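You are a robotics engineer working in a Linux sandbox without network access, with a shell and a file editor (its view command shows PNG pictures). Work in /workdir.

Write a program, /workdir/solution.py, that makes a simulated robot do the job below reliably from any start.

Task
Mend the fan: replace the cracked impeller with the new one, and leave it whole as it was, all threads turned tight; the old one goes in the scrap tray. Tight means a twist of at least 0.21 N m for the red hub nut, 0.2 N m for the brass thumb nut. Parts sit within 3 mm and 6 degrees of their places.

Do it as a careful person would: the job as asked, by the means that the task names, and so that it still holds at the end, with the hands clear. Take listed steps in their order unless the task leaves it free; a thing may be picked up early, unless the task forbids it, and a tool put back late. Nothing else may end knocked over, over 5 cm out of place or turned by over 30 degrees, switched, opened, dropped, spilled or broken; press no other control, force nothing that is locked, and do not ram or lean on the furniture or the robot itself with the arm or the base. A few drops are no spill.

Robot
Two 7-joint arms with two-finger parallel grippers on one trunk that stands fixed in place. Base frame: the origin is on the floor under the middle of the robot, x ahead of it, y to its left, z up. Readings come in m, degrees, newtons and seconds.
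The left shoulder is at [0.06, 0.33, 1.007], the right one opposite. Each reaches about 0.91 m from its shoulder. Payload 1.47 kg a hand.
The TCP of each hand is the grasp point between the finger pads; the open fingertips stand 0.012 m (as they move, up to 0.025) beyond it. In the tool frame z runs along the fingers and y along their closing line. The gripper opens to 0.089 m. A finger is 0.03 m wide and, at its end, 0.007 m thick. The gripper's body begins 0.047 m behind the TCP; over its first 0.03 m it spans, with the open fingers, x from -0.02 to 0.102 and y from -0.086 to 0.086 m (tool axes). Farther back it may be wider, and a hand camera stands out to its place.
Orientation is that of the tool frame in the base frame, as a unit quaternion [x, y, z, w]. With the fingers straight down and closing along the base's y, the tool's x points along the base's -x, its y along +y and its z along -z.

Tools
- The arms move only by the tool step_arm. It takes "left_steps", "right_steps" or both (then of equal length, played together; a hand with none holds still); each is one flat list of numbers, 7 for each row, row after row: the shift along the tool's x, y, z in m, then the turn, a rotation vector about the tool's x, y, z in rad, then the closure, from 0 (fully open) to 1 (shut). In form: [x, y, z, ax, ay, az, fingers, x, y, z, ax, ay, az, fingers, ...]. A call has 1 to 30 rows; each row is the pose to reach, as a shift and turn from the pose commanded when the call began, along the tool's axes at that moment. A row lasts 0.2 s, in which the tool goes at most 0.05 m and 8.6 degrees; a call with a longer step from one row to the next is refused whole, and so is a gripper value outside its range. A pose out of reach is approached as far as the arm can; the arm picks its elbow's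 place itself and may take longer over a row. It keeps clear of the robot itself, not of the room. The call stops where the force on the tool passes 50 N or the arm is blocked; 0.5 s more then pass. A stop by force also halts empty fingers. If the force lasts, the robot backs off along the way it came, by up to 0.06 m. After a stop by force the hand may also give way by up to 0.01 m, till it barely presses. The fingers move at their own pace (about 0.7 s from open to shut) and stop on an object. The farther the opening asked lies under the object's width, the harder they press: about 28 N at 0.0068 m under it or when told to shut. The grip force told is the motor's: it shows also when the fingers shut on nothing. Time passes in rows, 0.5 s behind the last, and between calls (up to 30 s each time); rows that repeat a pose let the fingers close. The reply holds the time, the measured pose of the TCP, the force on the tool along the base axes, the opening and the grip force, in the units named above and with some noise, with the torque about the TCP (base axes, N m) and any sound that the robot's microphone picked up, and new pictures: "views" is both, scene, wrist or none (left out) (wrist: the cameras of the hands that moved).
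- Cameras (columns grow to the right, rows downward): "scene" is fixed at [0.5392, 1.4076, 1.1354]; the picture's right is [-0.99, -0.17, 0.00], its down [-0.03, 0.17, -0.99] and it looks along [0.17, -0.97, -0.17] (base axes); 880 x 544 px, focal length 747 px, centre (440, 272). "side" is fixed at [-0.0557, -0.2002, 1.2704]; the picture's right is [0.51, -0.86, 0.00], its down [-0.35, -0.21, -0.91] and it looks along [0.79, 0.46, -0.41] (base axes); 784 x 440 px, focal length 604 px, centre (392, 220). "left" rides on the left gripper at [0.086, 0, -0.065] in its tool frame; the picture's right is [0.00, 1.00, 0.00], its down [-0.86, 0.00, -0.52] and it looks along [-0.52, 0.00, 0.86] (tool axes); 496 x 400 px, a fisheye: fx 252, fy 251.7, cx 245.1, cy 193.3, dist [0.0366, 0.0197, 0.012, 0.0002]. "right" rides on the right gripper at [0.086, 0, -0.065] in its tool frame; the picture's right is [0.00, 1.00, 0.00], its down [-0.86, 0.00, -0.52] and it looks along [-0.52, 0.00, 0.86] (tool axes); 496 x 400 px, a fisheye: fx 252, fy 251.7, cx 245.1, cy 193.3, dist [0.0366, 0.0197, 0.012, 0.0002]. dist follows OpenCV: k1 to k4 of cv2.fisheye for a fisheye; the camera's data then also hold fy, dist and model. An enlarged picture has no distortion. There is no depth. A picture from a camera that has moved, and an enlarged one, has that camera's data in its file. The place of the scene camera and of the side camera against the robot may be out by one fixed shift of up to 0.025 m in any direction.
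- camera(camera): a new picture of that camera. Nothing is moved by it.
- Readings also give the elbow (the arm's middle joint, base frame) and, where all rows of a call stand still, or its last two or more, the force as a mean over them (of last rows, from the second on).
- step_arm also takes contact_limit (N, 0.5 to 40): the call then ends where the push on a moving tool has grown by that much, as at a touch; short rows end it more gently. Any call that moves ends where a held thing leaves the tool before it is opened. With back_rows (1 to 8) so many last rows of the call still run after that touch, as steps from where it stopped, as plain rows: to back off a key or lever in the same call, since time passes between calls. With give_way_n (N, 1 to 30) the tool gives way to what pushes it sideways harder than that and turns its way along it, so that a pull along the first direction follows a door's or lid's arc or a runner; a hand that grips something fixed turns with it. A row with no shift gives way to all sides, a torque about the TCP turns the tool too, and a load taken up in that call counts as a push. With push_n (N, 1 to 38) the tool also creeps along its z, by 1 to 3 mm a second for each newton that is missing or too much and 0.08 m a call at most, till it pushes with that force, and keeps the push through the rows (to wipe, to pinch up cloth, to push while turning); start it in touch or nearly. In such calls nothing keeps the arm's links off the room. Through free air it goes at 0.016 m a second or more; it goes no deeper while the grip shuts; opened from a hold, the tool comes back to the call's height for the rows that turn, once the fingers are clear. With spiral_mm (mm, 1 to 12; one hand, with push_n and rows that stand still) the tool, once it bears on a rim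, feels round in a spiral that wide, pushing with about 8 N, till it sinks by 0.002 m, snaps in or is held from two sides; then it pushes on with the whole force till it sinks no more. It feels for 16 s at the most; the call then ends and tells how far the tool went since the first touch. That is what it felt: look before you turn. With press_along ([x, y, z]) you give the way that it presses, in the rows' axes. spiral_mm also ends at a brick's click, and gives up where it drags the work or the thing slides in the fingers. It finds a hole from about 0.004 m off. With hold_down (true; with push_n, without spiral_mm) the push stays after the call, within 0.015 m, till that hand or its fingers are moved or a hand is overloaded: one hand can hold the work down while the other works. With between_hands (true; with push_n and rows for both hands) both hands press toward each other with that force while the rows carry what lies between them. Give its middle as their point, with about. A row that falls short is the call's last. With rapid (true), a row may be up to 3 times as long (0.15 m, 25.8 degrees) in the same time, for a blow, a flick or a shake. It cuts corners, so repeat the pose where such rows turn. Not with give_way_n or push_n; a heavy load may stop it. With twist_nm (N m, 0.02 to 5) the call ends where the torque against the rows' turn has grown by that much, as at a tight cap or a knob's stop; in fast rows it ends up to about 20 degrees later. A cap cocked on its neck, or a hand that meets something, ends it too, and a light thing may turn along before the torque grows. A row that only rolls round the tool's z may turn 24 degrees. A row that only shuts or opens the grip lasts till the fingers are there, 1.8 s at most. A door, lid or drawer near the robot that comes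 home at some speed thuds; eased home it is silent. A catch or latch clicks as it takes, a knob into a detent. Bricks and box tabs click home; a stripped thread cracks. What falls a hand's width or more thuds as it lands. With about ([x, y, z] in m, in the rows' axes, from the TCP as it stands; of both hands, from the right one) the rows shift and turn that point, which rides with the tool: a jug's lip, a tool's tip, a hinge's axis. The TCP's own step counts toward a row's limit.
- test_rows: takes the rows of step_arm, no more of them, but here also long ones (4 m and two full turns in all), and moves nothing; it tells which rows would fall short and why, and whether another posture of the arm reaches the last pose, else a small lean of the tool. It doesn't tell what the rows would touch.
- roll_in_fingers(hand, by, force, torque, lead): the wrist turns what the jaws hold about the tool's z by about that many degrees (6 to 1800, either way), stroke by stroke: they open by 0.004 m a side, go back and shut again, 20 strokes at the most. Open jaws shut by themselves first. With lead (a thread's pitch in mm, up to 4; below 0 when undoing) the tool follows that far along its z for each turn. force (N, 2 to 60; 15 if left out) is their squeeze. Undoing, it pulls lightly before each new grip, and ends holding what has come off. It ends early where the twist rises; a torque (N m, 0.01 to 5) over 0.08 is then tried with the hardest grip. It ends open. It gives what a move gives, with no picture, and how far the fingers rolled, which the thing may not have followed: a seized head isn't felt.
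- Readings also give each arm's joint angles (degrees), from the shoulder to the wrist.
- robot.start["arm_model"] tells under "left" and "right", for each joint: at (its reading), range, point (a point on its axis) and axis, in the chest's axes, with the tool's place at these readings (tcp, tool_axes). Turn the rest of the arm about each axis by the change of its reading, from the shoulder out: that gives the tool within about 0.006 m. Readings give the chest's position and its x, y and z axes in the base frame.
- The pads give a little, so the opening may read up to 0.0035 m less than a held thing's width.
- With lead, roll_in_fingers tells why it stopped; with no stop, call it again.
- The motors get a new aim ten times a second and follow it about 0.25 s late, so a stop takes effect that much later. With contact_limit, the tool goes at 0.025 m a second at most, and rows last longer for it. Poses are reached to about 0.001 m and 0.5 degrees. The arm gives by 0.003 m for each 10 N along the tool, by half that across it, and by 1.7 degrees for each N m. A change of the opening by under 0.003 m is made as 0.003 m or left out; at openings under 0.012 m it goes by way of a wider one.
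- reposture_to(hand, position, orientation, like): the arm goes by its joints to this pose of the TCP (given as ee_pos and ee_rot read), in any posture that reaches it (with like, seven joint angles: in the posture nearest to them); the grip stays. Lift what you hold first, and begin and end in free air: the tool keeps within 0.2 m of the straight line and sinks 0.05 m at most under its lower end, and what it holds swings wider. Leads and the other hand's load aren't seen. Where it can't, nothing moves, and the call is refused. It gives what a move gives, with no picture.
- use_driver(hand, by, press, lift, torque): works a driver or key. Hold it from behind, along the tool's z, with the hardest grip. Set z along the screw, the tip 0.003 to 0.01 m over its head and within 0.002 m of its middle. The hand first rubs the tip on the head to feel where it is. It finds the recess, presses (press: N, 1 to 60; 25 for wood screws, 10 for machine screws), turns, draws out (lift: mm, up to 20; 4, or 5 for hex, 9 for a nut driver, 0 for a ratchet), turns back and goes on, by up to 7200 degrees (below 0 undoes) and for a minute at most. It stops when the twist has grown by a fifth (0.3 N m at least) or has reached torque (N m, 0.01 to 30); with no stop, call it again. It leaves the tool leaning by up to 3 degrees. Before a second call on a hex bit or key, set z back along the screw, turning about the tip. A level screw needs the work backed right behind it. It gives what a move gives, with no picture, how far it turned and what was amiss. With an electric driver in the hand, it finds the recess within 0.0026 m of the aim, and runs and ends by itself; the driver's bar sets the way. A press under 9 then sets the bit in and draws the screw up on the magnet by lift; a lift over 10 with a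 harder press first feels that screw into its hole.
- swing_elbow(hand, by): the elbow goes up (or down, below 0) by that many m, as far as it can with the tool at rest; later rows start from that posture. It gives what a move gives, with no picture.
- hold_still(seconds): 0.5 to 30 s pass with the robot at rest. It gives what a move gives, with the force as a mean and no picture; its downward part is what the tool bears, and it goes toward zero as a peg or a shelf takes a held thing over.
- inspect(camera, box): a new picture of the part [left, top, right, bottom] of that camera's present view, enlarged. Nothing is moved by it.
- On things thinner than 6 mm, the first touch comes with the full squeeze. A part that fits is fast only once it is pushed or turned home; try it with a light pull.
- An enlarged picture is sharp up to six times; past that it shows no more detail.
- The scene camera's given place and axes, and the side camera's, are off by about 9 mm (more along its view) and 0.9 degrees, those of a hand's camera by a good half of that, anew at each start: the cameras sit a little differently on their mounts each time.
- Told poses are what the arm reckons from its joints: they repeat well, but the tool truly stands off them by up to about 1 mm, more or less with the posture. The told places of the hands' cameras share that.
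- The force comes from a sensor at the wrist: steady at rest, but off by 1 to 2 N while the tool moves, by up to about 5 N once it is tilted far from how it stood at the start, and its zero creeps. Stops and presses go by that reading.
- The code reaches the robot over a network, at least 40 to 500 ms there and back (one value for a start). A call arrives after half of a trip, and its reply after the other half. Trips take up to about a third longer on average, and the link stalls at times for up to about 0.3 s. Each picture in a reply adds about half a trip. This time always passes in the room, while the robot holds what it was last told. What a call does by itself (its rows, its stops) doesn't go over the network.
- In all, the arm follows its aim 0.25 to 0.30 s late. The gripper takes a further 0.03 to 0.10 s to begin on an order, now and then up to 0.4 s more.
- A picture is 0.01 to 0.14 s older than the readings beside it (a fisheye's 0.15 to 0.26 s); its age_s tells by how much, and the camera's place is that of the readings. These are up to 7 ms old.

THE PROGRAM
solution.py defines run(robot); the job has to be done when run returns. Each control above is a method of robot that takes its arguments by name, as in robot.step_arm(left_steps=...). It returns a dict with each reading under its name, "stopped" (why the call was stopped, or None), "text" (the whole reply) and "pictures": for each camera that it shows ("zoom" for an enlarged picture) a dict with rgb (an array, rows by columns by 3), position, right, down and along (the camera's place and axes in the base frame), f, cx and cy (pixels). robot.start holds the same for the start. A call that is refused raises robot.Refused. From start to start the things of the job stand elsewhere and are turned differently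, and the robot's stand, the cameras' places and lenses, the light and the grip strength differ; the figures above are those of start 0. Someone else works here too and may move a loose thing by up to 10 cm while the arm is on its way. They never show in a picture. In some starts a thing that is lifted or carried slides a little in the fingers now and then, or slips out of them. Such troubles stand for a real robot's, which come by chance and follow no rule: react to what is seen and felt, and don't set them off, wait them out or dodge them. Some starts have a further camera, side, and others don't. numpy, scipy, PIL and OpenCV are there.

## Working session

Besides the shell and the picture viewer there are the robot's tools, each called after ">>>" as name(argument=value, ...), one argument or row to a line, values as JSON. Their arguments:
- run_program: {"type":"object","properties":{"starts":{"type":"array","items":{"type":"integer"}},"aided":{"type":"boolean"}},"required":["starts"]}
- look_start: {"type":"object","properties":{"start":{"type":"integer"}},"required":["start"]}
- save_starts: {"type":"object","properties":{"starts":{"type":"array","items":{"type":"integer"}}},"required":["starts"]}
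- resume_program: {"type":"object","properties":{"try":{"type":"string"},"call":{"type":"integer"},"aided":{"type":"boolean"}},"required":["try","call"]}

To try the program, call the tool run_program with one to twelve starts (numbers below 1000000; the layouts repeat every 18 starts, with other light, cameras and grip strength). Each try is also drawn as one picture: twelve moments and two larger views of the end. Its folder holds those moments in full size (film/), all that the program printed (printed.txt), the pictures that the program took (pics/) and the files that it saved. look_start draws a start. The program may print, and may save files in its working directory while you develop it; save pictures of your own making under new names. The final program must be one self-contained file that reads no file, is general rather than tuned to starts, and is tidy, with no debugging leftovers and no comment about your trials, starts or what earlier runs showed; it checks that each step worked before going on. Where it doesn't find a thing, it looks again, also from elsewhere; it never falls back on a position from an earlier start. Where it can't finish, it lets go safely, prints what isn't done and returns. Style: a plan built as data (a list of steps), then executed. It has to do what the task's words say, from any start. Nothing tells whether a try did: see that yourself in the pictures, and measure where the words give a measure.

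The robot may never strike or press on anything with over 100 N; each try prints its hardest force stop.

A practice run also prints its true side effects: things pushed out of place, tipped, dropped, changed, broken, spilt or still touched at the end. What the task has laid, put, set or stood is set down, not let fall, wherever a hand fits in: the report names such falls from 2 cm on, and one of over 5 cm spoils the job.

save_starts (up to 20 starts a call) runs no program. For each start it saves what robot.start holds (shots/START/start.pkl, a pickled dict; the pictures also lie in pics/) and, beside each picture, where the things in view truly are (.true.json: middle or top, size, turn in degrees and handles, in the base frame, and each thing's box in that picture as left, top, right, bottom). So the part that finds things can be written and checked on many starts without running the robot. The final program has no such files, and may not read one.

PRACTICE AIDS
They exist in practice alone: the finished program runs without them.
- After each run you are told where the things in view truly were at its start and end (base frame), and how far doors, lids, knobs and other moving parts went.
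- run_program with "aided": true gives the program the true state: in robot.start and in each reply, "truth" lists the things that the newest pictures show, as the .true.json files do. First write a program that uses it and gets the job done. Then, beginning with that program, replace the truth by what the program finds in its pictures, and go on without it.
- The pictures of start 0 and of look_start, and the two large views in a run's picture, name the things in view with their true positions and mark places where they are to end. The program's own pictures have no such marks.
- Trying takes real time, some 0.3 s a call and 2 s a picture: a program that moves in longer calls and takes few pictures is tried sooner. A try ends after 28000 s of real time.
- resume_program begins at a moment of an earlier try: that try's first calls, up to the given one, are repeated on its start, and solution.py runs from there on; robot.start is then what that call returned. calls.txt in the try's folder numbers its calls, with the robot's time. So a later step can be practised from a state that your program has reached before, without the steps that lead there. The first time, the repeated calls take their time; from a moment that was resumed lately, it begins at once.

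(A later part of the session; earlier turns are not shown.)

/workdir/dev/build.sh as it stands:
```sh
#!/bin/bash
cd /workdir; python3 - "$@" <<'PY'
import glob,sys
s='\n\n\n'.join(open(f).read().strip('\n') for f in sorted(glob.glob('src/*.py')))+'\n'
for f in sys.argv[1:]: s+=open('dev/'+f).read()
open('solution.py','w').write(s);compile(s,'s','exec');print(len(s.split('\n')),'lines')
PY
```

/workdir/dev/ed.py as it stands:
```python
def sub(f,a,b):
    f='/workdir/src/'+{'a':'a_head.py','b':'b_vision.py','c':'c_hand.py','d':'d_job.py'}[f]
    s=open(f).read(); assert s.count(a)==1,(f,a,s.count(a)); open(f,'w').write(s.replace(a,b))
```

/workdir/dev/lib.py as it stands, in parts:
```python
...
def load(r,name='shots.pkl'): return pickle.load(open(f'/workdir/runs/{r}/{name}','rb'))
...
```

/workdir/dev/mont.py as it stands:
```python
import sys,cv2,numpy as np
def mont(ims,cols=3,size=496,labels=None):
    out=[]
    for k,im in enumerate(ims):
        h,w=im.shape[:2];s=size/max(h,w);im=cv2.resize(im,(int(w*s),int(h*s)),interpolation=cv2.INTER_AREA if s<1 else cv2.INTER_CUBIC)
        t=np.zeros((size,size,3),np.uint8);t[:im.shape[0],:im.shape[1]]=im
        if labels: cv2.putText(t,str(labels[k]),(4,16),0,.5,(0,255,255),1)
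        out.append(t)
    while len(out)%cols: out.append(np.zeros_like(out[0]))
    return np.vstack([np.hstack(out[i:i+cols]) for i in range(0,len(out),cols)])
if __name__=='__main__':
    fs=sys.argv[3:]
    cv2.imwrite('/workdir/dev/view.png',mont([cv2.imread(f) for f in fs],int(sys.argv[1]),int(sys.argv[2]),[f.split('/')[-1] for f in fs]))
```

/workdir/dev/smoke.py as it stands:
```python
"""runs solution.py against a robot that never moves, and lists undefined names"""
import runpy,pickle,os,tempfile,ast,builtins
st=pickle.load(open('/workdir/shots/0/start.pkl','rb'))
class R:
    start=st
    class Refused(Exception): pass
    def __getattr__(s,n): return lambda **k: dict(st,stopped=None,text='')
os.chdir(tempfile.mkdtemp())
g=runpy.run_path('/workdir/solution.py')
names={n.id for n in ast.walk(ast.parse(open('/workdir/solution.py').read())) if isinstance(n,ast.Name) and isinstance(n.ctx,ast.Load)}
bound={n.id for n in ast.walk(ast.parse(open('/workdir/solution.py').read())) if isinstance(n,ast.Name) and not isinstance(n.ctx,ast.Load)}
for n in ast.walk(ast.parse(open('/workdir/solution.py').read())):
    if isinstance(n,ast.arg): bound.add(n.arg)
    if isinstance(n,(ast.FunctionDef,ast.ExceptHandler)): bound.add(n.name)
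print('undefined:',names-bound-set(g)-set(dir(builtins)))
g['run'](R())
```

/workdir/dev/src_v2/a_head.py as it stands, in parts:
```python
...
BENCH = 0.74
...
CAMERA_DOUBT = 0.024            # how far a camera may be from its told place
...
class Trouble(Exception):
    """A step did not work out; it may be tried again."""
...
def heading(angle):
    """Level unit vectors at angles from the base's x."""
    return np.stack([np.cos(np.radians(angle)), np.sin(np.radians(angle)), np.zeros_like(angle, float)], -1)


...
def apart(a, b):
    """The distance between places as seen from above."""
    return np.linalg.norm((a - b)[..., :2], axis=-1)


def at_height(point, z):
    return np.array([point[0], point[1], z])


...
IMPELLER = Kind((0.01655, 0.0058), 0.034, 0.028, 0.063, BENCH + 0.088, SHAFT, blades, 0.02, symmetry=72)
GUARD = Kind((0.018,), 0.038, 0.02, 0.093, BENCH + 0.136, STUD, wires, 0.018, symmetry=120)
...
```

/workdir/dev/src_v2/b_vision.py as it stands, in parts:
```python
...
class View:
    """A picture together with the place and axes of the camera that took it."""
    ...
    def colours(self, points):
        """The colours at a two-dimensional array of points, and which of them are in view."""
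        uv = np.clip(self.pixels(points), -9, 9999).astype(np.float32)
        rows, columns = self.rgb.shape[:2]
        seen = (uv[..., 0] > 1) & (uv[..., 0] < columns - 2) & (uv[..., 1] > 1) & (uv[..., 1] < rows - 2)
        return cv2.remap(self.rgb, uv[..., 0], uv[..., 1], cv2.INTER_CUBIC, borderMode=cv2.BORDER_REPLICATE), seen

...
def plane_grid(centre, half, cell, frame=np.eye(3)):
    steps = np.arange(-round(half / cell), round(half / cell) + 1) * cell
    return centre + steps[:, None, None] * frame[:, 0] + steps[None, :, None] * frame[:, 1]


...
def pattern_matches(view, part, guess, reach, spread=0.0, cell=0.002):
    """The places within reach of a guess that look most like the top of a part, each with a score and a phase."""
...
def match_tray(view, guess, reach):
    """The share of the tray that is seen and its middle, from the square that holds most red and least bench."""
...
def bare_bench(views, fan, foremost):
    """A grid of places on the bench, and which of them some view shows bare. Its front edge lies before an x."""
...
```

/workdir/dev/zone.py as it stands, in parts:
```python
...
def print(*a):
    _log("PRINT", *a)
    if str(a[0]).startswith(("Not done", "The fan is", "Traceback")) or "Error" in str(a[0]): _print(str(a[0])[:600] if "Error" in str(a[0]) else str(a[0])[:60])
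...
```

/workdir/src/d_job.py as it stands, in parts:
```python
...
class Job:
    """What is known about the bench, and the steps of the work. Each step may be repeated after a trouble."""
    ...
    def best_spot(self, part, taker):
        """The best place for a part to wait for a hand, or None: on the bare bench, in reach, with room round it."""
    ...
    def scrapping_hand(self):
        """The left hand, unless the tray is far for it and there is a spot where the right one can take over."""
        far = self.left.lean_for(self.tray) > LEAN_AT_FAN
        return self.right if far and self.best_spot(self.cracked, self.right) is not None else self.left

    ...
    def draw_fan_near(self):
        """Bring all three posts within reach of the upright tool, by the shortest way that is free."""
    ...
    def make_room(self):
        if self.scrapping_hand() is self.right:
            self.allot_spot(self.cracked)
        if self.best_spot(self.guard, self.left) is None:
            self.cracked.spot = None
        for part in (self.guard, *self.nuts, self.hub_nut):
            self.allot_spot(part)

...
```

View /workdir/runs/043_start1050/film.png

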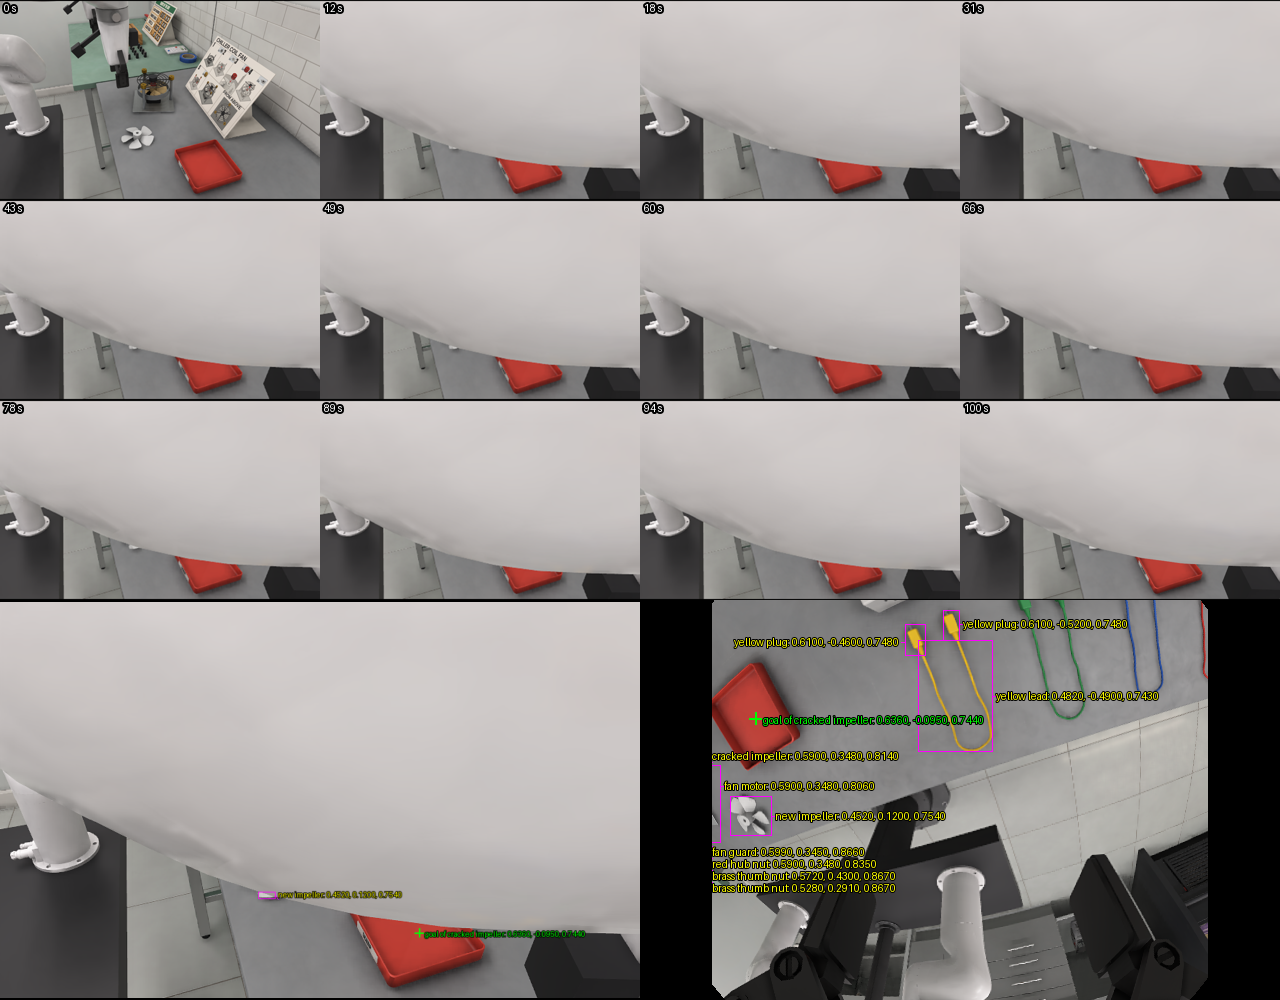

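```bash
cd /workdir; ls runs/043_start1050/pics | head -60; cat dev/spots2.py; echo ------; cat dev/lib.py | head -60
```

```text
000_left.json
000_left.png
000_right.json
000_right.png
000_scene.json
000_scene.png
000_side.json
000_side.png
001_left.json
001_left.png
002_right.json
002_right.png
008_left.json
008_left.png
011_left.json
011_left.png
013_left.json
013_left.png
016_left.json
016_left.png
021_zoom.json
021_zoom.png
024_zoom.json
024_zoom.png
025_zoom.json
025_zoom.png
027_zoom.json
027_zoom.png
028_zoom.json
028_zoom.png
031_zoom.json
031_zoom.png
032_zoom.json
032_zoom.png
035_zoom.json
035_zoom.png
036_zoom.json
036_zoom.png
039_zoom.json
039_zoom.png
040_zoom.json
040_zoom.png
043_zoom.json
043_zoom.png
044_zoom.json
044_zoom.png
047_zoom.json
047_zoom.png
048_zoom.json
048_zoom.png
050_zoom.json
050_zoom.png
051_zoom.json
051_zoom.png
052_left.json
052_left.png
055_left.json
055_left.png
057_zoom.json
057_zoom.png
from lib import *
import lib
class FH(Hand):
    def __init__(s,rb,side): s.shoulder=np.array([.06,.33 if side=='left' else -.33,1.007]);s.side=side
lib.Hand=FH
def states(run):
    out=[]
    with open(f'/workdir/runs/{run}/states.pkl','rb') as f:
        while True:
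            try: out.append(pickle.load(f))
            except EOFError: return out
def restore(J,s):
    vars(J).update(s[2])
    for k,(m,t,sp,spot) in s[3].items(): p=J.parts[k];p.mounted,p.top,p.spin,p.spot=m,t,sp,spot
if __name__=='__main__':
  ims=[];seen={}
  for f in sorted(glob.glob('/workdir/runs/0*/states.pkl')):
    run=f.split('/')[-2];S=[s for s in states(run) if s[1][0]=='make_room']
    if S and int(run[:3])>=15: seen[int(run.split('start')[1])%18]=(run,S[0])
  for n in sorted(seen):
    run,s=seen[n];J=Job(None);restore(J,s)
    try: J.make_room()
    except Trouble as e: print(e)
    print(n,'drawn',J.drawn[:2].round(2),'tray lean',J.left.lean_for(J.tray),J.right.lean_for(J.tray),J.scrapping_hand().side,'new',J.left.lean_for(J.new.top),[(p.name[:3],round(float(apart(p.spot,J.left.shoulder)),2),int(J.clear_yaw(J.left,p.spot,J.left.lean_for(J.tray) if p is J.cracked else 0)-J.left.outward(p.spot))) for p in J.parts.values() if p.spot is not None])
    im=np.dstack([cv2.resize(J.bare.astype(np.uint8)*120,None,fx=2,fy=2,interpolation=0)]*3)
    px=lambda p:(int((p[1]+.4)/.0025),int(p[0]/.0025))
    for p in J.parts.values():
        if p.spot is not None: cv2.circle(im,px(p.spot),int(p.kind.radius/.0025),(0,255,0),2)
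    cv2.circle(im,px(J.fan),int(.134/.0025),(0,255,255),2);cv2.circle(im,px(J.tray),40,(0,0,255),2);cv2.circle(im,px(J.new.top),25,(255,255,255),2)
    im=im[::-1,::-1][110:330].copy();cv2.putText(im,str(n),(5,25),0,.9,(255,255,0),2);ims.append(cv2.resize(im,None,fx=.6,fy=.6))
  cv2.imwrite('view.png',np.vstack([np.hstack((ims+[ims[0]*0]*5)[k:k+5]) for k in range(0,len(ims),5)]))
------
import sys,pickle,glob,json
sys.path.insert(0,'/workdir/dev')
from mont import mont
import types
for _f in sorted(glob.glob('/workdir/src/*.py')): exec(compile(open(_f).read(),_f,'exec'))
np.set_printoptions(precision=4,suppress=True,linewidth=200)
def load(r,name='shots.pkl'): return pickle.load(open(f'/workdir/runs/{r}/{name}','rb'))
def oldview(s,x=np.zeros(6)):
    C=np.c_[s['right'],s['down'],s['along']]
    return View(s,s['tcp']+C@(np.array([0,-.04,-.1002])+x[:3]),C@Rotation.from_rotvec(x[3:]).as_matrix(),np.ones(3))
def bgr(v): return np.clip(v if isinstance(v,np.ndarray) else v.rgb,0,255).astype(np.uint8)[:,:,::-1].copy()
def dots(v,P,im,col=(255,0,255)):
    for u in v.pixels(P): cv2.circle(im,(int(u[0]*16),int(u[1]*16)),14,col,-1,cv2.LINE_AA,4)
    return im
def circ(c,radii,frame=np.eye(3),n=48): return np.vstack([c+r*heading(np.arange(0,360,360/n))@frame.T for r in radii])
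def gmodel(top,frame): return np.vstack([circ(top-.018*frame[:,2],WIRE_RINGS,frame)]+[circ(top-.016*frame[:,2]+frame@(.084*heading(120.*k)),(.009,),frame,16) for k in range(3)])

def runview(run,call):
    """the View taken at a call of a logged run"""
    import re,pic
    p=pic.table(run)[call];j=json.load(open(p[:-3]+'json'));j['rgb']=cv2.imread(p)[:,:,::-1]
    side,corr='left',dict(left=np.zeros(6),right=np.zeros(6))
    for l in open(f'/workdir/runs/{run}/log.txt'):
        w=l.split()
        if int(w[0])>=call: break
        if w[2] in 'lr': side={'l':'left','r':'right'}[w[2]]
        if w[2]=='calibrate': corr[side]=np.array(l[l.index('[')+1:l.index(']')].split(),float)/1000
    c=corr[side];T=np.c_[j['right'],j['down'],j['along']]
    im=cv2.imread(f'/workdir/runs/{run}/pics/'+('001_left' if side=='left' else '002_right')+'.png')[:,:,::-1]
    sh=np.log(im.reshape(-1,3)+10.);g=np.exp(-np.median(sh-sh.mean(1,keepdims=True),axis=0))
    return View(j,np.array(j['position'])+T@CAMERA_AXES.T@c[:3],T@Rotation.from_rotvec(c[3:]).as_matrix(),g)
```

```bash
cd /workdir/dev; cat > room.py <<'E'
from lib import *
import lib
class FH(Hand):
    def __init__(s,rb,side): s.shoulder=np.array([.06,.33 if side=='left' else -.33,1.007]);s.side=side
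lib.Hand=FH
def survey_views(run):
    d=f'/workdir/runs/{run}/pics/'
    fs=sorted(glob.glob(d+'*.png'))
    first=next(i for i,f in enumerate(fs) if 'zoom' in f)
    im=cv2.imread(d+'001_left.png')[:,:,::-1]
    sh=np.log(im.reshape(-1,3)+10.);g=np.exp(-np.median(sh-sh.mean(1,keepdims=True),axis=0))
    out=[]
    for f in fs[:first]:
        if f.endswith('left.png') and int(f.split('/')[-1][:3])>2:
            j=json.load(open(f[:-3]+'json'));j['rgb']=cv2.imread(f)[:,:,::-1]
            out.append(View(j,np.array(j['position']),np.c_[j['right'],j['down'],j['along']],g))
    return out
def surveyed(run):
    J=Job(None);views=survey_views(run);guards,impellers,trays=[],[],[]
    for view in views:
        ahead = np.array([0.6, view.origin[1], BENCH + IMPELLER.height])
        guards += pattern_matches(view, J.guard, at_height(ahead, GUARD.seat), 0.3, CAMERA_DOUBT)
        impellers += pattern_matches(view, J.new, ahead, 0.3)
        trays.append(match_tray(view, ahead + [0.02, -0.05, 0.0], 0.3))
    guard,new,tray=(max(f,key=lambda m:m[0]) for f in (guards,impellers,trays))
    J.guard.top,J.new.top,J.tray=guard[1],new[1],tray[1];J.fan=at_height(guard[1],BENCH)
    J.grid,J.bare=bare_bench(views, guard[1], min(guard[1][0] - 0.095, new[1][0] - 0.017))
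    return J,views
def draw(J,views):
    g=plane_grid(np.array([0.55, 0.15, BENCH]), 0.55, .0025)
    im=np.zeros(g.shape,np.uint8);best=np.full(g.shape[:2],9.)
    for v in views:
        c,s=v.colours(g);d=apart(g,v.origin);m=s&(d<best);im[m]=np.clip(c[m][:,::-1],0,255);best[m]=d[m]
    b=cv2.resize(J.bare.astype(np.uint8),(442,442),interpolation=0)[:441,:441]
    im2=im.copy();im2[b>0]=(im2[b>0]*.5+[0,110,0]).astype(np.uint8)
    px=lambda p:(int((p[1]+.4)/.0025),int(p[0]/.0025))
    for p in J.parts.values():
        if p.spot is not None: cv2.circle(im2,px(p.spot),int(p.kind.radius/.0025),(255,0,255),2)
    cv2.circle(im2,px(J.fan),int(.134/.0025),(0,255,255),1);cv2.circle(im2,px(J.tray),48,(0,0,255),1);cv2.circle(im2,px(J.new.top),25,(255,255,255),1)
    return im[::-1,::-1][80:330].copy(),im2[::-1,::-1][80:330].copy()
if __name__=='__main__':
    rows=[]
    for run in sys.argv[1:]:
        J,views=surveyed(run);print(run,len(views),J.fan,J.new.top,J.tray)
        try: J.make_room()
        except Trouble as e: print(e)
        rows.append(np.hstack(draw(J,views)))
    cv2.imwrite('view.png',cv2.resize(np.vstack(rows),None,fx=1.4,fy=1.4))
E
ls ../runs | grep -E "start(6|24|42|1014|1032)$"; python3 room.py 043_start1050 042_start1032
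```

```text
010_start6
013_start6
016_start6
028_start42
029_start42
033_start1014
035_start6
042_start1032
043_start1050 4 [0.594  0.3475 0.74  ] [0.454  0.1202 0.768 ] [ 0.638  -0.0898  0.77  ]
there is no room for the guard
042_start1032 4 [0.59   0.3483 0.74  ] [0.452  0.1219 0.768 ] [ 0.636  -0.0921  0.77  ]
```

View /workdir/dev/view.png

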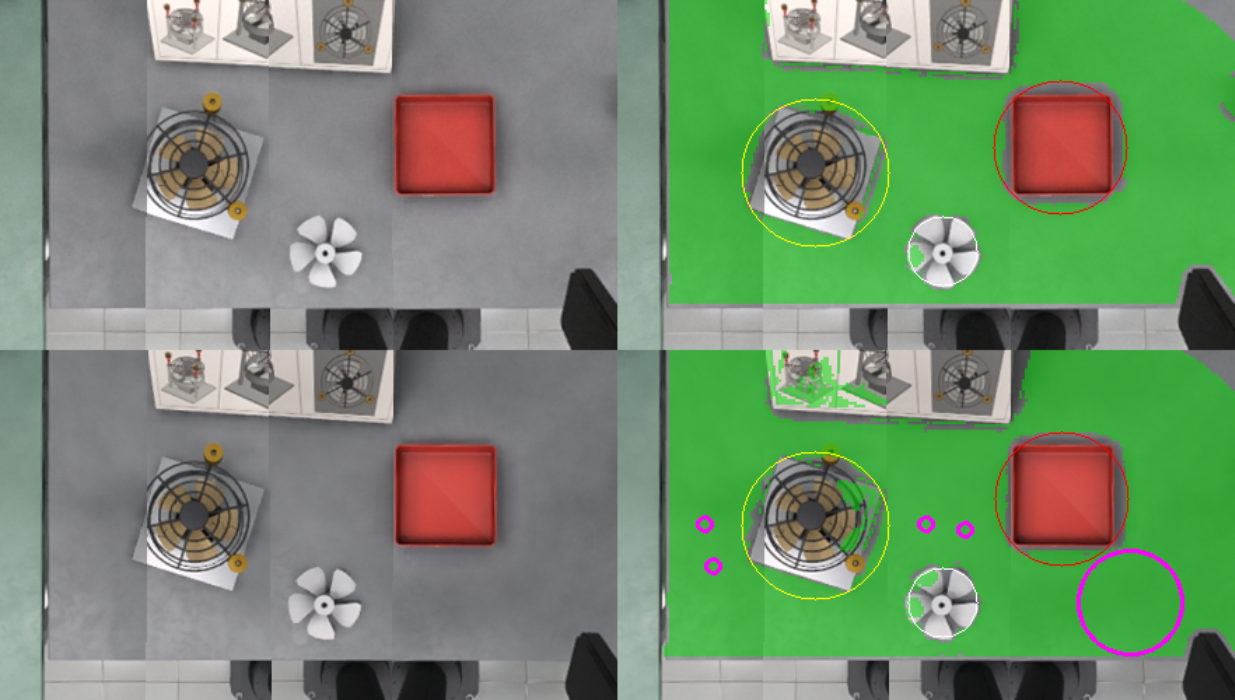

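```bash
cd /workdir/dev && python3 - <<'E'
from ed import sub
sub('d', '''    def best_spot(self, part, taker):
        """The best place for a part to wait for a hand, or None: on the bare bench, in reach, with room round it."""
''', '''    def best_spot(self, part, taker, leeway=0.0):
        """The best place for a part to wait for a hand, or None: on the bare bench, in reach, with room round it.

        With a leeway, the place may be that much tighter and farther off.
        """
''')
sub('d', '''        fit = ((room > max(part.kind.radius + 0.005, 0.04)) & (giving < 0.73) & (taking < 0.77)
               & (apart(self.grid, self.fan) > 0.19) & (self.grid[..., 0] < (self.fan - self.drawn)[0] + 0.02)
               & (np.minimum(giving, taking) > 0.3))
''', '''        excess = np.max([max(part.kind.radius + 0.005, 0.04) - room, giving - 0.73, taking - 0.77,
                         self.grid[..., 0] - (self.fan - self.drawn)[0] - 0.02], axis=0)
        fit = (excess < leeway) & (apart(self.grid, self.fan) > 0.19) & (np.minimum(giving, taking) > 0.3)
''')
sub('d', '''        spot = self.best_spot(part, self.scrapping_hand() if part is self.cracked else self.left)
        if spot is None:
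            raise Trouble(f"there is no room for the {part.name}")
        part.spot = spot
''', '''        taker = self.scrapping_hand() if part is self.cracked else self.left
        for leeway in np.linspace(0.0, 0.03, 7):
            spot = self.best_spot(part, taker, leeway)
            if spot is not None:
                part.spot = spot
                return
        raise Trouble(f"there is no room for the {part.name}")
''')
E
cat > room2.py <<'E'
from room import *
import re
from multiprocessing import Pool
def margin(J,part,taker):
    for l in np.arange(-.06,.06,.002):
        if J.best_spot(part,taker,l) is not None: return round(l*1000)
def one(run):
    J,views=surveyed(run)
    J.new.top=at_height(J.new.top,BENCH+.028)
    worst=[]
    for spin in (0,40,80):
        K=Job(None);K.fan,K.new.top,K.tray,K.grid,K.bare,K.spin=J.fan,J.new.top,J.tray,J.grid,J.bare,spin
        K.find_fan=lambda:None
        def slide(shift,turn=0,K=K): K.fan=K.fan+shift;K.drawn=K.drawn+shift
        K.slide_fan=slide
        try: K.draw_fan_near()
        except Trouble as e: worst.append(str(e));continue
        m=margin(K,K.guard,K.left)
        try: K.make_room()
        except Trouble as e: worst.append(str(e))
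        worst.append((m,K.scrapping_hand().side[0],int(np.linalg.norm(K.drawn)*1000)))
    return int(run.split('start')[1])%18,run,worst,draw(K,views)[1]
if __name__=='__main__':
    runs=[r.split('/')[-1] for r in sorted(glob.glob('/workdir/runs/04[123]_*'))]
    R=sorted(Pool(4).map(one,runs),key=lambda r:r[:2])
    for r in R: print(*r[:3])
    ims=list({r[0]:cv2.putText(cv2.resize(r[3],None,fx=.7,fy=.7),r[1][9:],(5,20),0,.6,(255,255,0),2) for r in R}.values())
    cv2.imwrite('view.png',np.vstack([np.hstack((ims+[ims[0]*0]*5)[k:k+4]) for k in range(0,len(ims),4)]))
E
nproc; time python3 room2.py
```

```text
2
0 041_start1026 [(-14, 'l', 25), (-16, 'l', 0), (-16, 'l', 0)]
0 043_start1044 [(-12, 'l', 30), (-14, 'l', 10), (-14, 'l', 15)]
1 041_start1027 [(-26, 'l', 60), (-26, 'l', 31), (-18, 'l', 53)]
1 043_start1045 [(-22, 'l', 60), (-30, 'l', 35), (-26, 'l', 55)]
2 041_start1028 [(-26, 'r', 44), (-36, 'r', 20), (-26, 'r', 49)]
2 043_start1046 [(-32, 'r', 36), (-36, 'r', 11), (-28, 'r', 42)]
3 041_start1029 [(-22, 'l', 0), (-22, 'l', 0), (-22, 'l', 0)]
3 043_start1047 [(-24, 'l', 0), (-24, 'l', 0), (-24, 'l', 0)]
4 041_start1030 [(-28, 'l', 92), (-42, 'l', 61), (-32, 'l', 84)]
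4 042_start1048 [(-26, 'l', 95), (-42, 'l', 61), (-32, 'l', 82)]
5 041_start1031 [(-22, 'l', 0), (-22, 'l', 0), (-22, 'l', 0)]
5 043_start1049 [(-22, 'l', 0), (-22, 'l', 0), (-22, 'l', 0)]
6 042_start1032 [(-4, 'l', 0), (-4, 'l', 0), (-4, 'l', 0)]
6 043_start1050 [(2, 'l', 0), (2, 'l', 0), (2, 'l', 0)]
7 042_start1033 [(-60, 'l', 30), (-60, 'l', 0), (-56, 'l', 29)]
7 043_start1051 [(-60, 'l', 35), (-60, 'l', 0), (-58, 'l', 33)]
8 042_start1034 [(-46, 'l', 0), (-46, 'l', 0), (-46, 'l', 0)]
9 042_start1035 [(-12, 'l', 0), (-12, 'l', 0), (-12, 'l', 0)]
9 043_start1053 [(-12, 'l', 0), (-12, 'l', 0), (-12, 'l', 0)]
10 042_start1036 [(-58, 'l', 0), (-58, 'l', 0), (-58, 'l', 0)]
11 042_start1037 [(-22, 'l', 0), (-22, 'l', 0), (-22, 'l', 0)]
12 041_start1020 [(-22, 'r', 90), (-18, 'r', 62), (-16, 'r', 93)]
12 042_start1038 [(-22, 'r', 96), (-18, 'r', 69), (-16, 'r', 100)]
12 043_start1056 [(-24, 'r', 94), (-22, 'r', 67), (-20, 'r', 98)]
13 041_start1021 [(-6, 'r', 38), (-22, 'r', 0), (-6, 'r', 38)]
13 042_start1039 [(-8, 'r', 41), (-22, 'r', 0), (-6, 'r', 40)]
13 043_start1057 [(-8, 'r', 42), (-20, 'r', 10), (-8, 'r', 42)]
14 041_start1022 [(-24, 'l', 0), (-24, 'l', 0), (-24, 'l', 0)]
14 042_start1040 [(-22, 'l', 0), (-22, 'l', 0), (-22, 'l', 0)]
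15 041_start1023 [(-46, 'l', 0), (-46, 'l', 0), (-46, 'l', 0)]
15 042_start1041 [(-46, 'l', 0), (-46, 'l', 0), (-46, 'l', 0)]
16 041_start1024 [(-56, 'l', 33), (-60, 'l', 10), (-56, 'l', 38)]
16 042_start1042 [(-56, 'l', 31), (-60, 'l', 0), (-54, 'l', 36)]
16 043_start1060 [(-56, 'l', 33), (-60, 'l', 10), (-56, 'l', 38)]
17 041_start1025 [(-26, 'l', 0), (-26, 'l', 0), (-26, 'l', 0)]
17 043_start1043 [(-22, 'l', 0), (-22, 'l', 0), (-22, 'l', 0)]
real	2m8.391s
user	3m54.728s
sys	0m4.354s
```

View /workdir/dev/view.png

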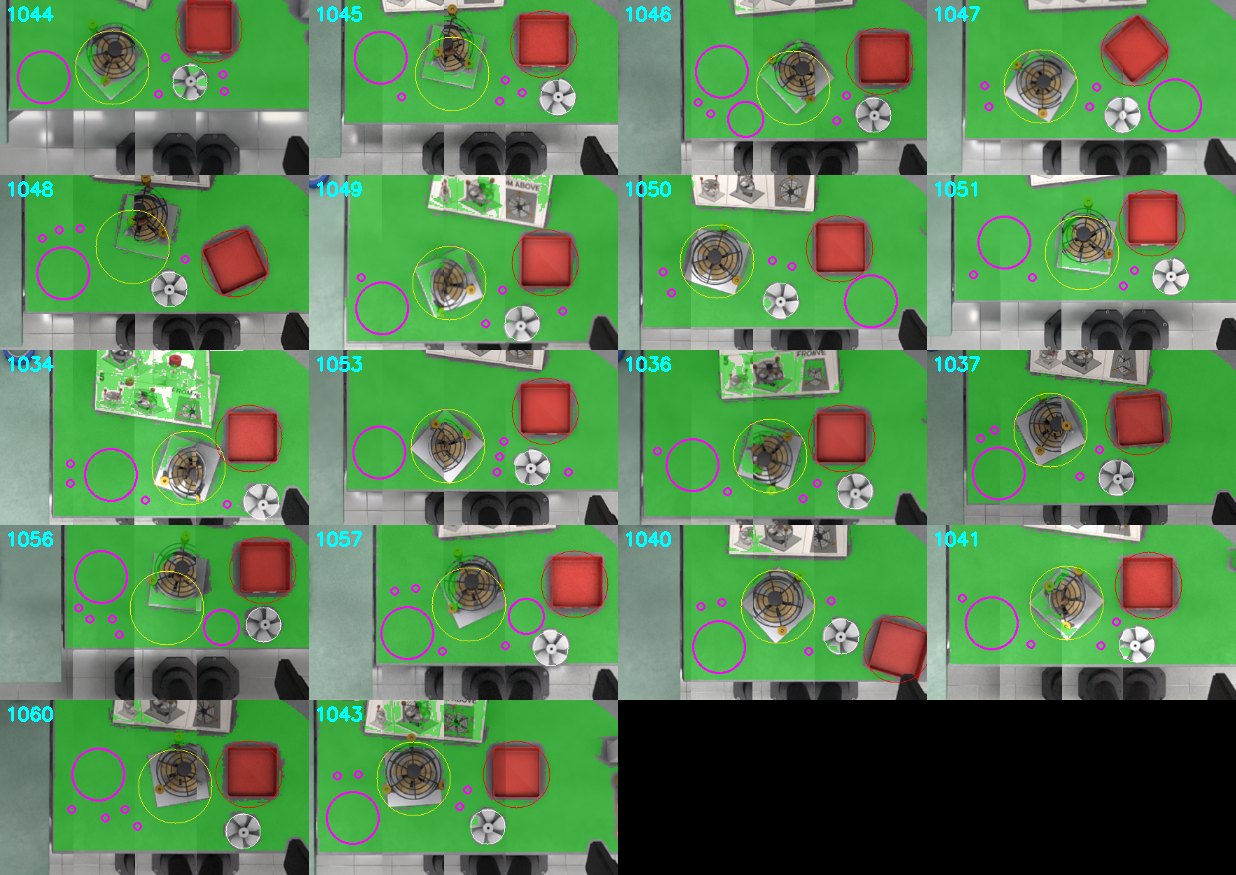

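```bash
cd /workdir/dev && cat > room3.py <<'E'
from room import *
from multiprocessing import Pool
def margin(J,part,taker):
    for l in np.arange(0,.07,.005):
        if J.best_spot(part,taker,l) is not None: return round(l*1000)
    return 99
def one(run):
    J,views=surveyed(run);rng=np.random.default_rng(0)
    J.new.top=at_height(J.new.top,BENCH+.028);out=[];fails=[]
    while len(out)<24:
        K=Job(None);K.fan,K.new.top,K.tray,K.grid,K.bare,K.spin=J.fan,J.new.top,J.tray,J.grid,J.bare,rng.uniform(0,120)
        sh=rng.uniform(.05,.1)*heading(np.array(rng.uniform(0,360)))
        if len(out)%2: K.tray=K.tray+sh
        else: K.new.top=K.new.top+sh
        if apart(K.tray,K.new.top)<.16 or apart(K.fan,K.new.top)<.18 or apart(K.fan,K.tray)<.21 or K.new.top[0]<K.grid[K.bare][:,0].min()+.04: continue
        K.find_fan=lambda:None
        def slide(shift,turn=0,K=K): K.fan=K.fan+shift;K.drawn=K.drawn+shift
        K.slide_fan=slide
        try: K.draw_fan_near()
        except Trouble as e: fails.append(str(e));out.append(-1);continue
        out.append(margin(K,K.guard,K.left))
        try: K.make_room()
        except Trouble as e: fails.append(str(e))
    return run,sorted(out)[::-1][:8],fails
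if __name__=='__main__':
    runs=list({int(r.split('start')[1])%18:r.split('/')[-1] for r in sorted(glob.glob('/workdir/runs/04[123]_*'))}.values())
    for r in Pool(2).map(one,runs): print(*r)
E
time python3 room3.py
```

```text
043_start1056 [0, 0, 0, 0, 0, 0, 0, 0] []
043_start1057 [0, 0, 0, 0, 0, 0, 0, 0] []
042_start1040 [0, 0, 0, 0, 0, 0, 0, 0] []
042_start1041 [0, 0, 0, 0, 0, 0, 0, 0] []
043_start1060 [0, 0, 0, 0, 0, 0, 0, 0] []
043_start1043 [0, 0, 0, 0, 0, 0, 0, 0] []
043_start1044 [0, 0, 0, 0, 0, 0, 0, 0] []
043_start1045 [0, 0, 0, 0, 0, 0, 0, 0] []
043_start1046 [0, 0, 0, 0, 0, 0, 0, 0] []
043_start1047 [5, 5, 0, 0, 0, 0, 0, 0] []
042_start1048 [0, 0, 0, 0, 0, 0, 0, 0] []
043_start1049 [0, 0, 0, 0, 0, 0, 0, 0] []
043_start1050 [5, 5, 5, 5, 5, 5, 5, 5] []
043_start1051 [0, 0, 0, 0, 0, 0, 0, 0] []
042_start1034 [0, 0, 0, 0, 0, 0, 0, 0] []
043_start1053 [0, 0, 0, 0, 0, 0, 0, 0] []
042_start1036 [0, 0, 0, 0, 0, 0, 0, 0] []
042_start1037 [0, 0, 0, 0, 0, 0, 0, 0] []
real	1m26.629s
user	2m37.976s
sys	0m2.109s
```

```bash
cd /workdir/dev && cat > room4.py <<'E'
from room import *
from multiprocessing import Pool
def one(run):
    J=Job(None);views=survey_views(run);guards,impellers,trays=[],[],[]
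    for view in views:
        ahead = np.array([0.6, view.origin[1], BENCH + IMPELLER.height])
        guards += pattern_matches(view, J.guard, at_height(ahead, GUARD.seat), 0.3, CAMERA_DOUBT)
        impellers += pattern_matches(view, J.new, ahead, 0.3)
        trays.append(match_tray(view, ahead + [0.02, -0.05, 0.0], 0.3))
    s=''
    for f in (guards,impellers,trays):
        b=max(f,key=lambda m:m[0]);o=max([m[0] for m in f if apart(m[1],b[1])>.07],default=0)
        s+=f'  {b[0]:.2f}/{o:.2f}'
    return f"{int(run.split('start')[1])%18:2d} {run[9:]} {len(views)}{s}"
if __name__=='__main__':
    runs=[r.split('/')[-1] for r in sorted(glob.glob('/workdir/runs/04[123]_*'))]
    R=sorted(Pool(2).map(one,runs))
    for a,b in zip(R[:18],R[18:]): print(a,'  |  ',b)
E
time python3 room4.py; cd /workdir; cat runs/04[123]_*/printed.txt | grep -v "bears\|mended" | sed 's/first \|second \|third //g; s/\[.*//' | cut -c1-100 | sort | uniq -c | sort -rn
```

```text
 0 1026 4  0.56/0.00  0.51/0.34  0.99/0.00   |    9 1053 4  0.57/0.00  0.51/0.31  1.00/-0.00
 0 1044 4  0.55/0.00  0.52/0.35  1.00/0.24   |   10 1036 4  0.47/0.00  0.53/0.31  0.99/0.29
 1 1027 4  0.53/0.00  0.53/0.34  1.00/0.00   |   11 1037 4  0.55/0.00  0.51/0.34  0.98/0.00
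 1 1045 4  0.48/0.00  0.52/0.32  0.99/0.00   |   12 1020 4  0.56/0.00  0.52/0.35  0.98/0.00
 2 1028 4  0.46/0.00  0.52/0.35  0.97/0.00   |   12 1038 4  0.50/0.00  0.52/0.35  1.00/0.00
 2 1046 4  0.51/0.00  0.52/0.35  0.99/0.00   |   12 1056 4  0.54/0.00  0.52/0.37  0.97/0.00
 3 1029 4  0.54/0.00  0.51/0.33  0.99/0.00   |   13 1021 4  0.52/0.00  0.53/0.35  0.99/-0.00
 3 1047 4  0.58/0.00  0.53/0.34  0.97/0.00   |   13 1039 4  0.51/0.00  0.52/0.34  0.98/0.00
 4 1030 4  0.51/0.00  0.52/0.33  0.95/0.00   |   13 1057 4  0.45/0.00  0.53/0.35  1.00/0.00
 4 1048 4  0.54/0.00  0.51/0.32  1.00/0.00   |   14 1022 4  0.52/0.00  0.51/0.33  0.97/0.08
 5 1031 4  0.46/0.00  0.52/0.33  0.98/0.00   |   14 1040 4  0.54/0.00  0.52/0.33  0.97/0.10
 5 1049 4  0.46/0.00  0.51/0.32  0.99/0.00   |   15 1023 4  0.52/0.00  0.52/0.33  1.00/0.18
 6 1032 4  0.61/0.00  0.50/0.33  0.99/0.32   |   15 1041 4  0.49/0.00  0.52/0.34  1.00/0.28
 6 1050 4  0.55/0.00  0.52/0.34  0.98/0.34   |   16 1024 4  0.53/0.00  0.52/0.34  0.98/0.00
 7 1033 4  0.44/0.00  0.53/0.33  0.99/0.11   |   16 1042 4  0.56/0.00  0.52/0.35  0.99/-0.00
 7 1051 4  0.51/0.00  0.52/0.34  0.99/0.05   |   16 1060 4  0.53/0.00  0.52/0.35  0.98/0.00
 8 1034 4  0.39/0.00  0.50/0.35  0.96/-0.00   |   17 1025 4  0.52/0.00  0.52/0.33  0.99/0.00
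 9 1035 4  0.47/0.00  0.52/0.32  1.00/0.00   |   17 1043 4  0.56/0.00  0.52/0.33  0.99/0.00
      6 push fan back: the left arm does not reach 
      6 make room: there is no room for the guard
      4 put on thumb nut: the thumb nut slipped out of the fingers
      4 put on new impeller: the new impeller is no longer where it was
      3 unscrew thumb nut: the thumb nut slipped out of the fingers
      2 set aside thumb nut: the thumb nut slipped out of the fingers
      2 put on thumb nut: the thumb nut is no longer where it was
      2 put on hub nut: the hub nut is no longer where it was
      2 put on guard: the guard slipped out of the fingers
      1 scrap cracked impeller: the cracked impeller slipped out of the fingers
      1 scrap cracked impeller: the cracked impeller is no longer where it was
      1 put on guard: the guard is no longer where it was
      1 Not done: make room; unscrew thumb nut; set aside thumb nut; unscrew thumb nut; set aside thumb nut;
real	1m45.340s
user	2m37.402s
sys	0m21.729s
```

```bash
cd /workdir && dev/build.sh && python3 dev/smoke.py | tail -1 | cut -c1-60; awk 'length>120' solution.py | wc -l; diff dev/solution_v4.py solution.py; cp solution.py dev/solution_v5.py; md5sum solution.py; python3 -m pyflakes solution.py 2>&1 | head
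```

```text
1391 lines
Not done: survey; tune camera; look closer; draw fan near; m
0
953,954c953,957
<     def best_spot(self, part, taker):
<         """The best place for a part to wait for a hand, or None: on the bare bench, in reach, with room round it."""
---
>     def best_spot(self, part, taker, leeway=0.0):
>         """The best place for a part to wait for a hand, or None: on the bare bench, in reach, with room round it.
> 
>         With a leeway, the place may be that much tighter and farther off.
>         """
959,961c962,964
<         fit = ((room > max(part.kind.radius + 0.005, 0.04)) & (giving < 0.73) & (taking < 0.77)
<                & (apart(self.grid, self.fan) > 0.19) & (self.grid[..., 0] < (self.fan - self.drawn)[0] + 0.02)
<                & (np.minimum(giving, taking) > 0.3))
---
>         excess = np.max([max(part.kind.radius + 0.005, 0.04) - room, giving - 0.73, taking - 0.77,
>                          self.grid[..., 0] - (self.fan - self.drawn)[0] - 0.02], axis=0)
>         fit = (excess < leeway) & (apart(self.grid, self.fan) > 0.19) & (np.minimum(giving, taking) > 0.3)
974,977c977,983
<         spot = self.best_spot(part, self.scrapping_hand() if part is self.cracked else self.left)
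<         if spot is None:
<             raise Trouble(f"there is no room for the {part.name}")
<         part.spot = spot
---
>         taker = self.scrapping_hand() if part is self.cracked else self.left
>         for leeway in np.linspace(0.0, 0.03, 7):
>             spot = self.best_spot(part, taker, leeway)
>             if spot is not None:
>                 part.spot = spot
>                 return
>         raise Trouble(f"there is no room for the {part.name}")
bad59a305f5d1fe51e7ad0377e1983b5  solution.py
python3.13: No module named pyflakes
```

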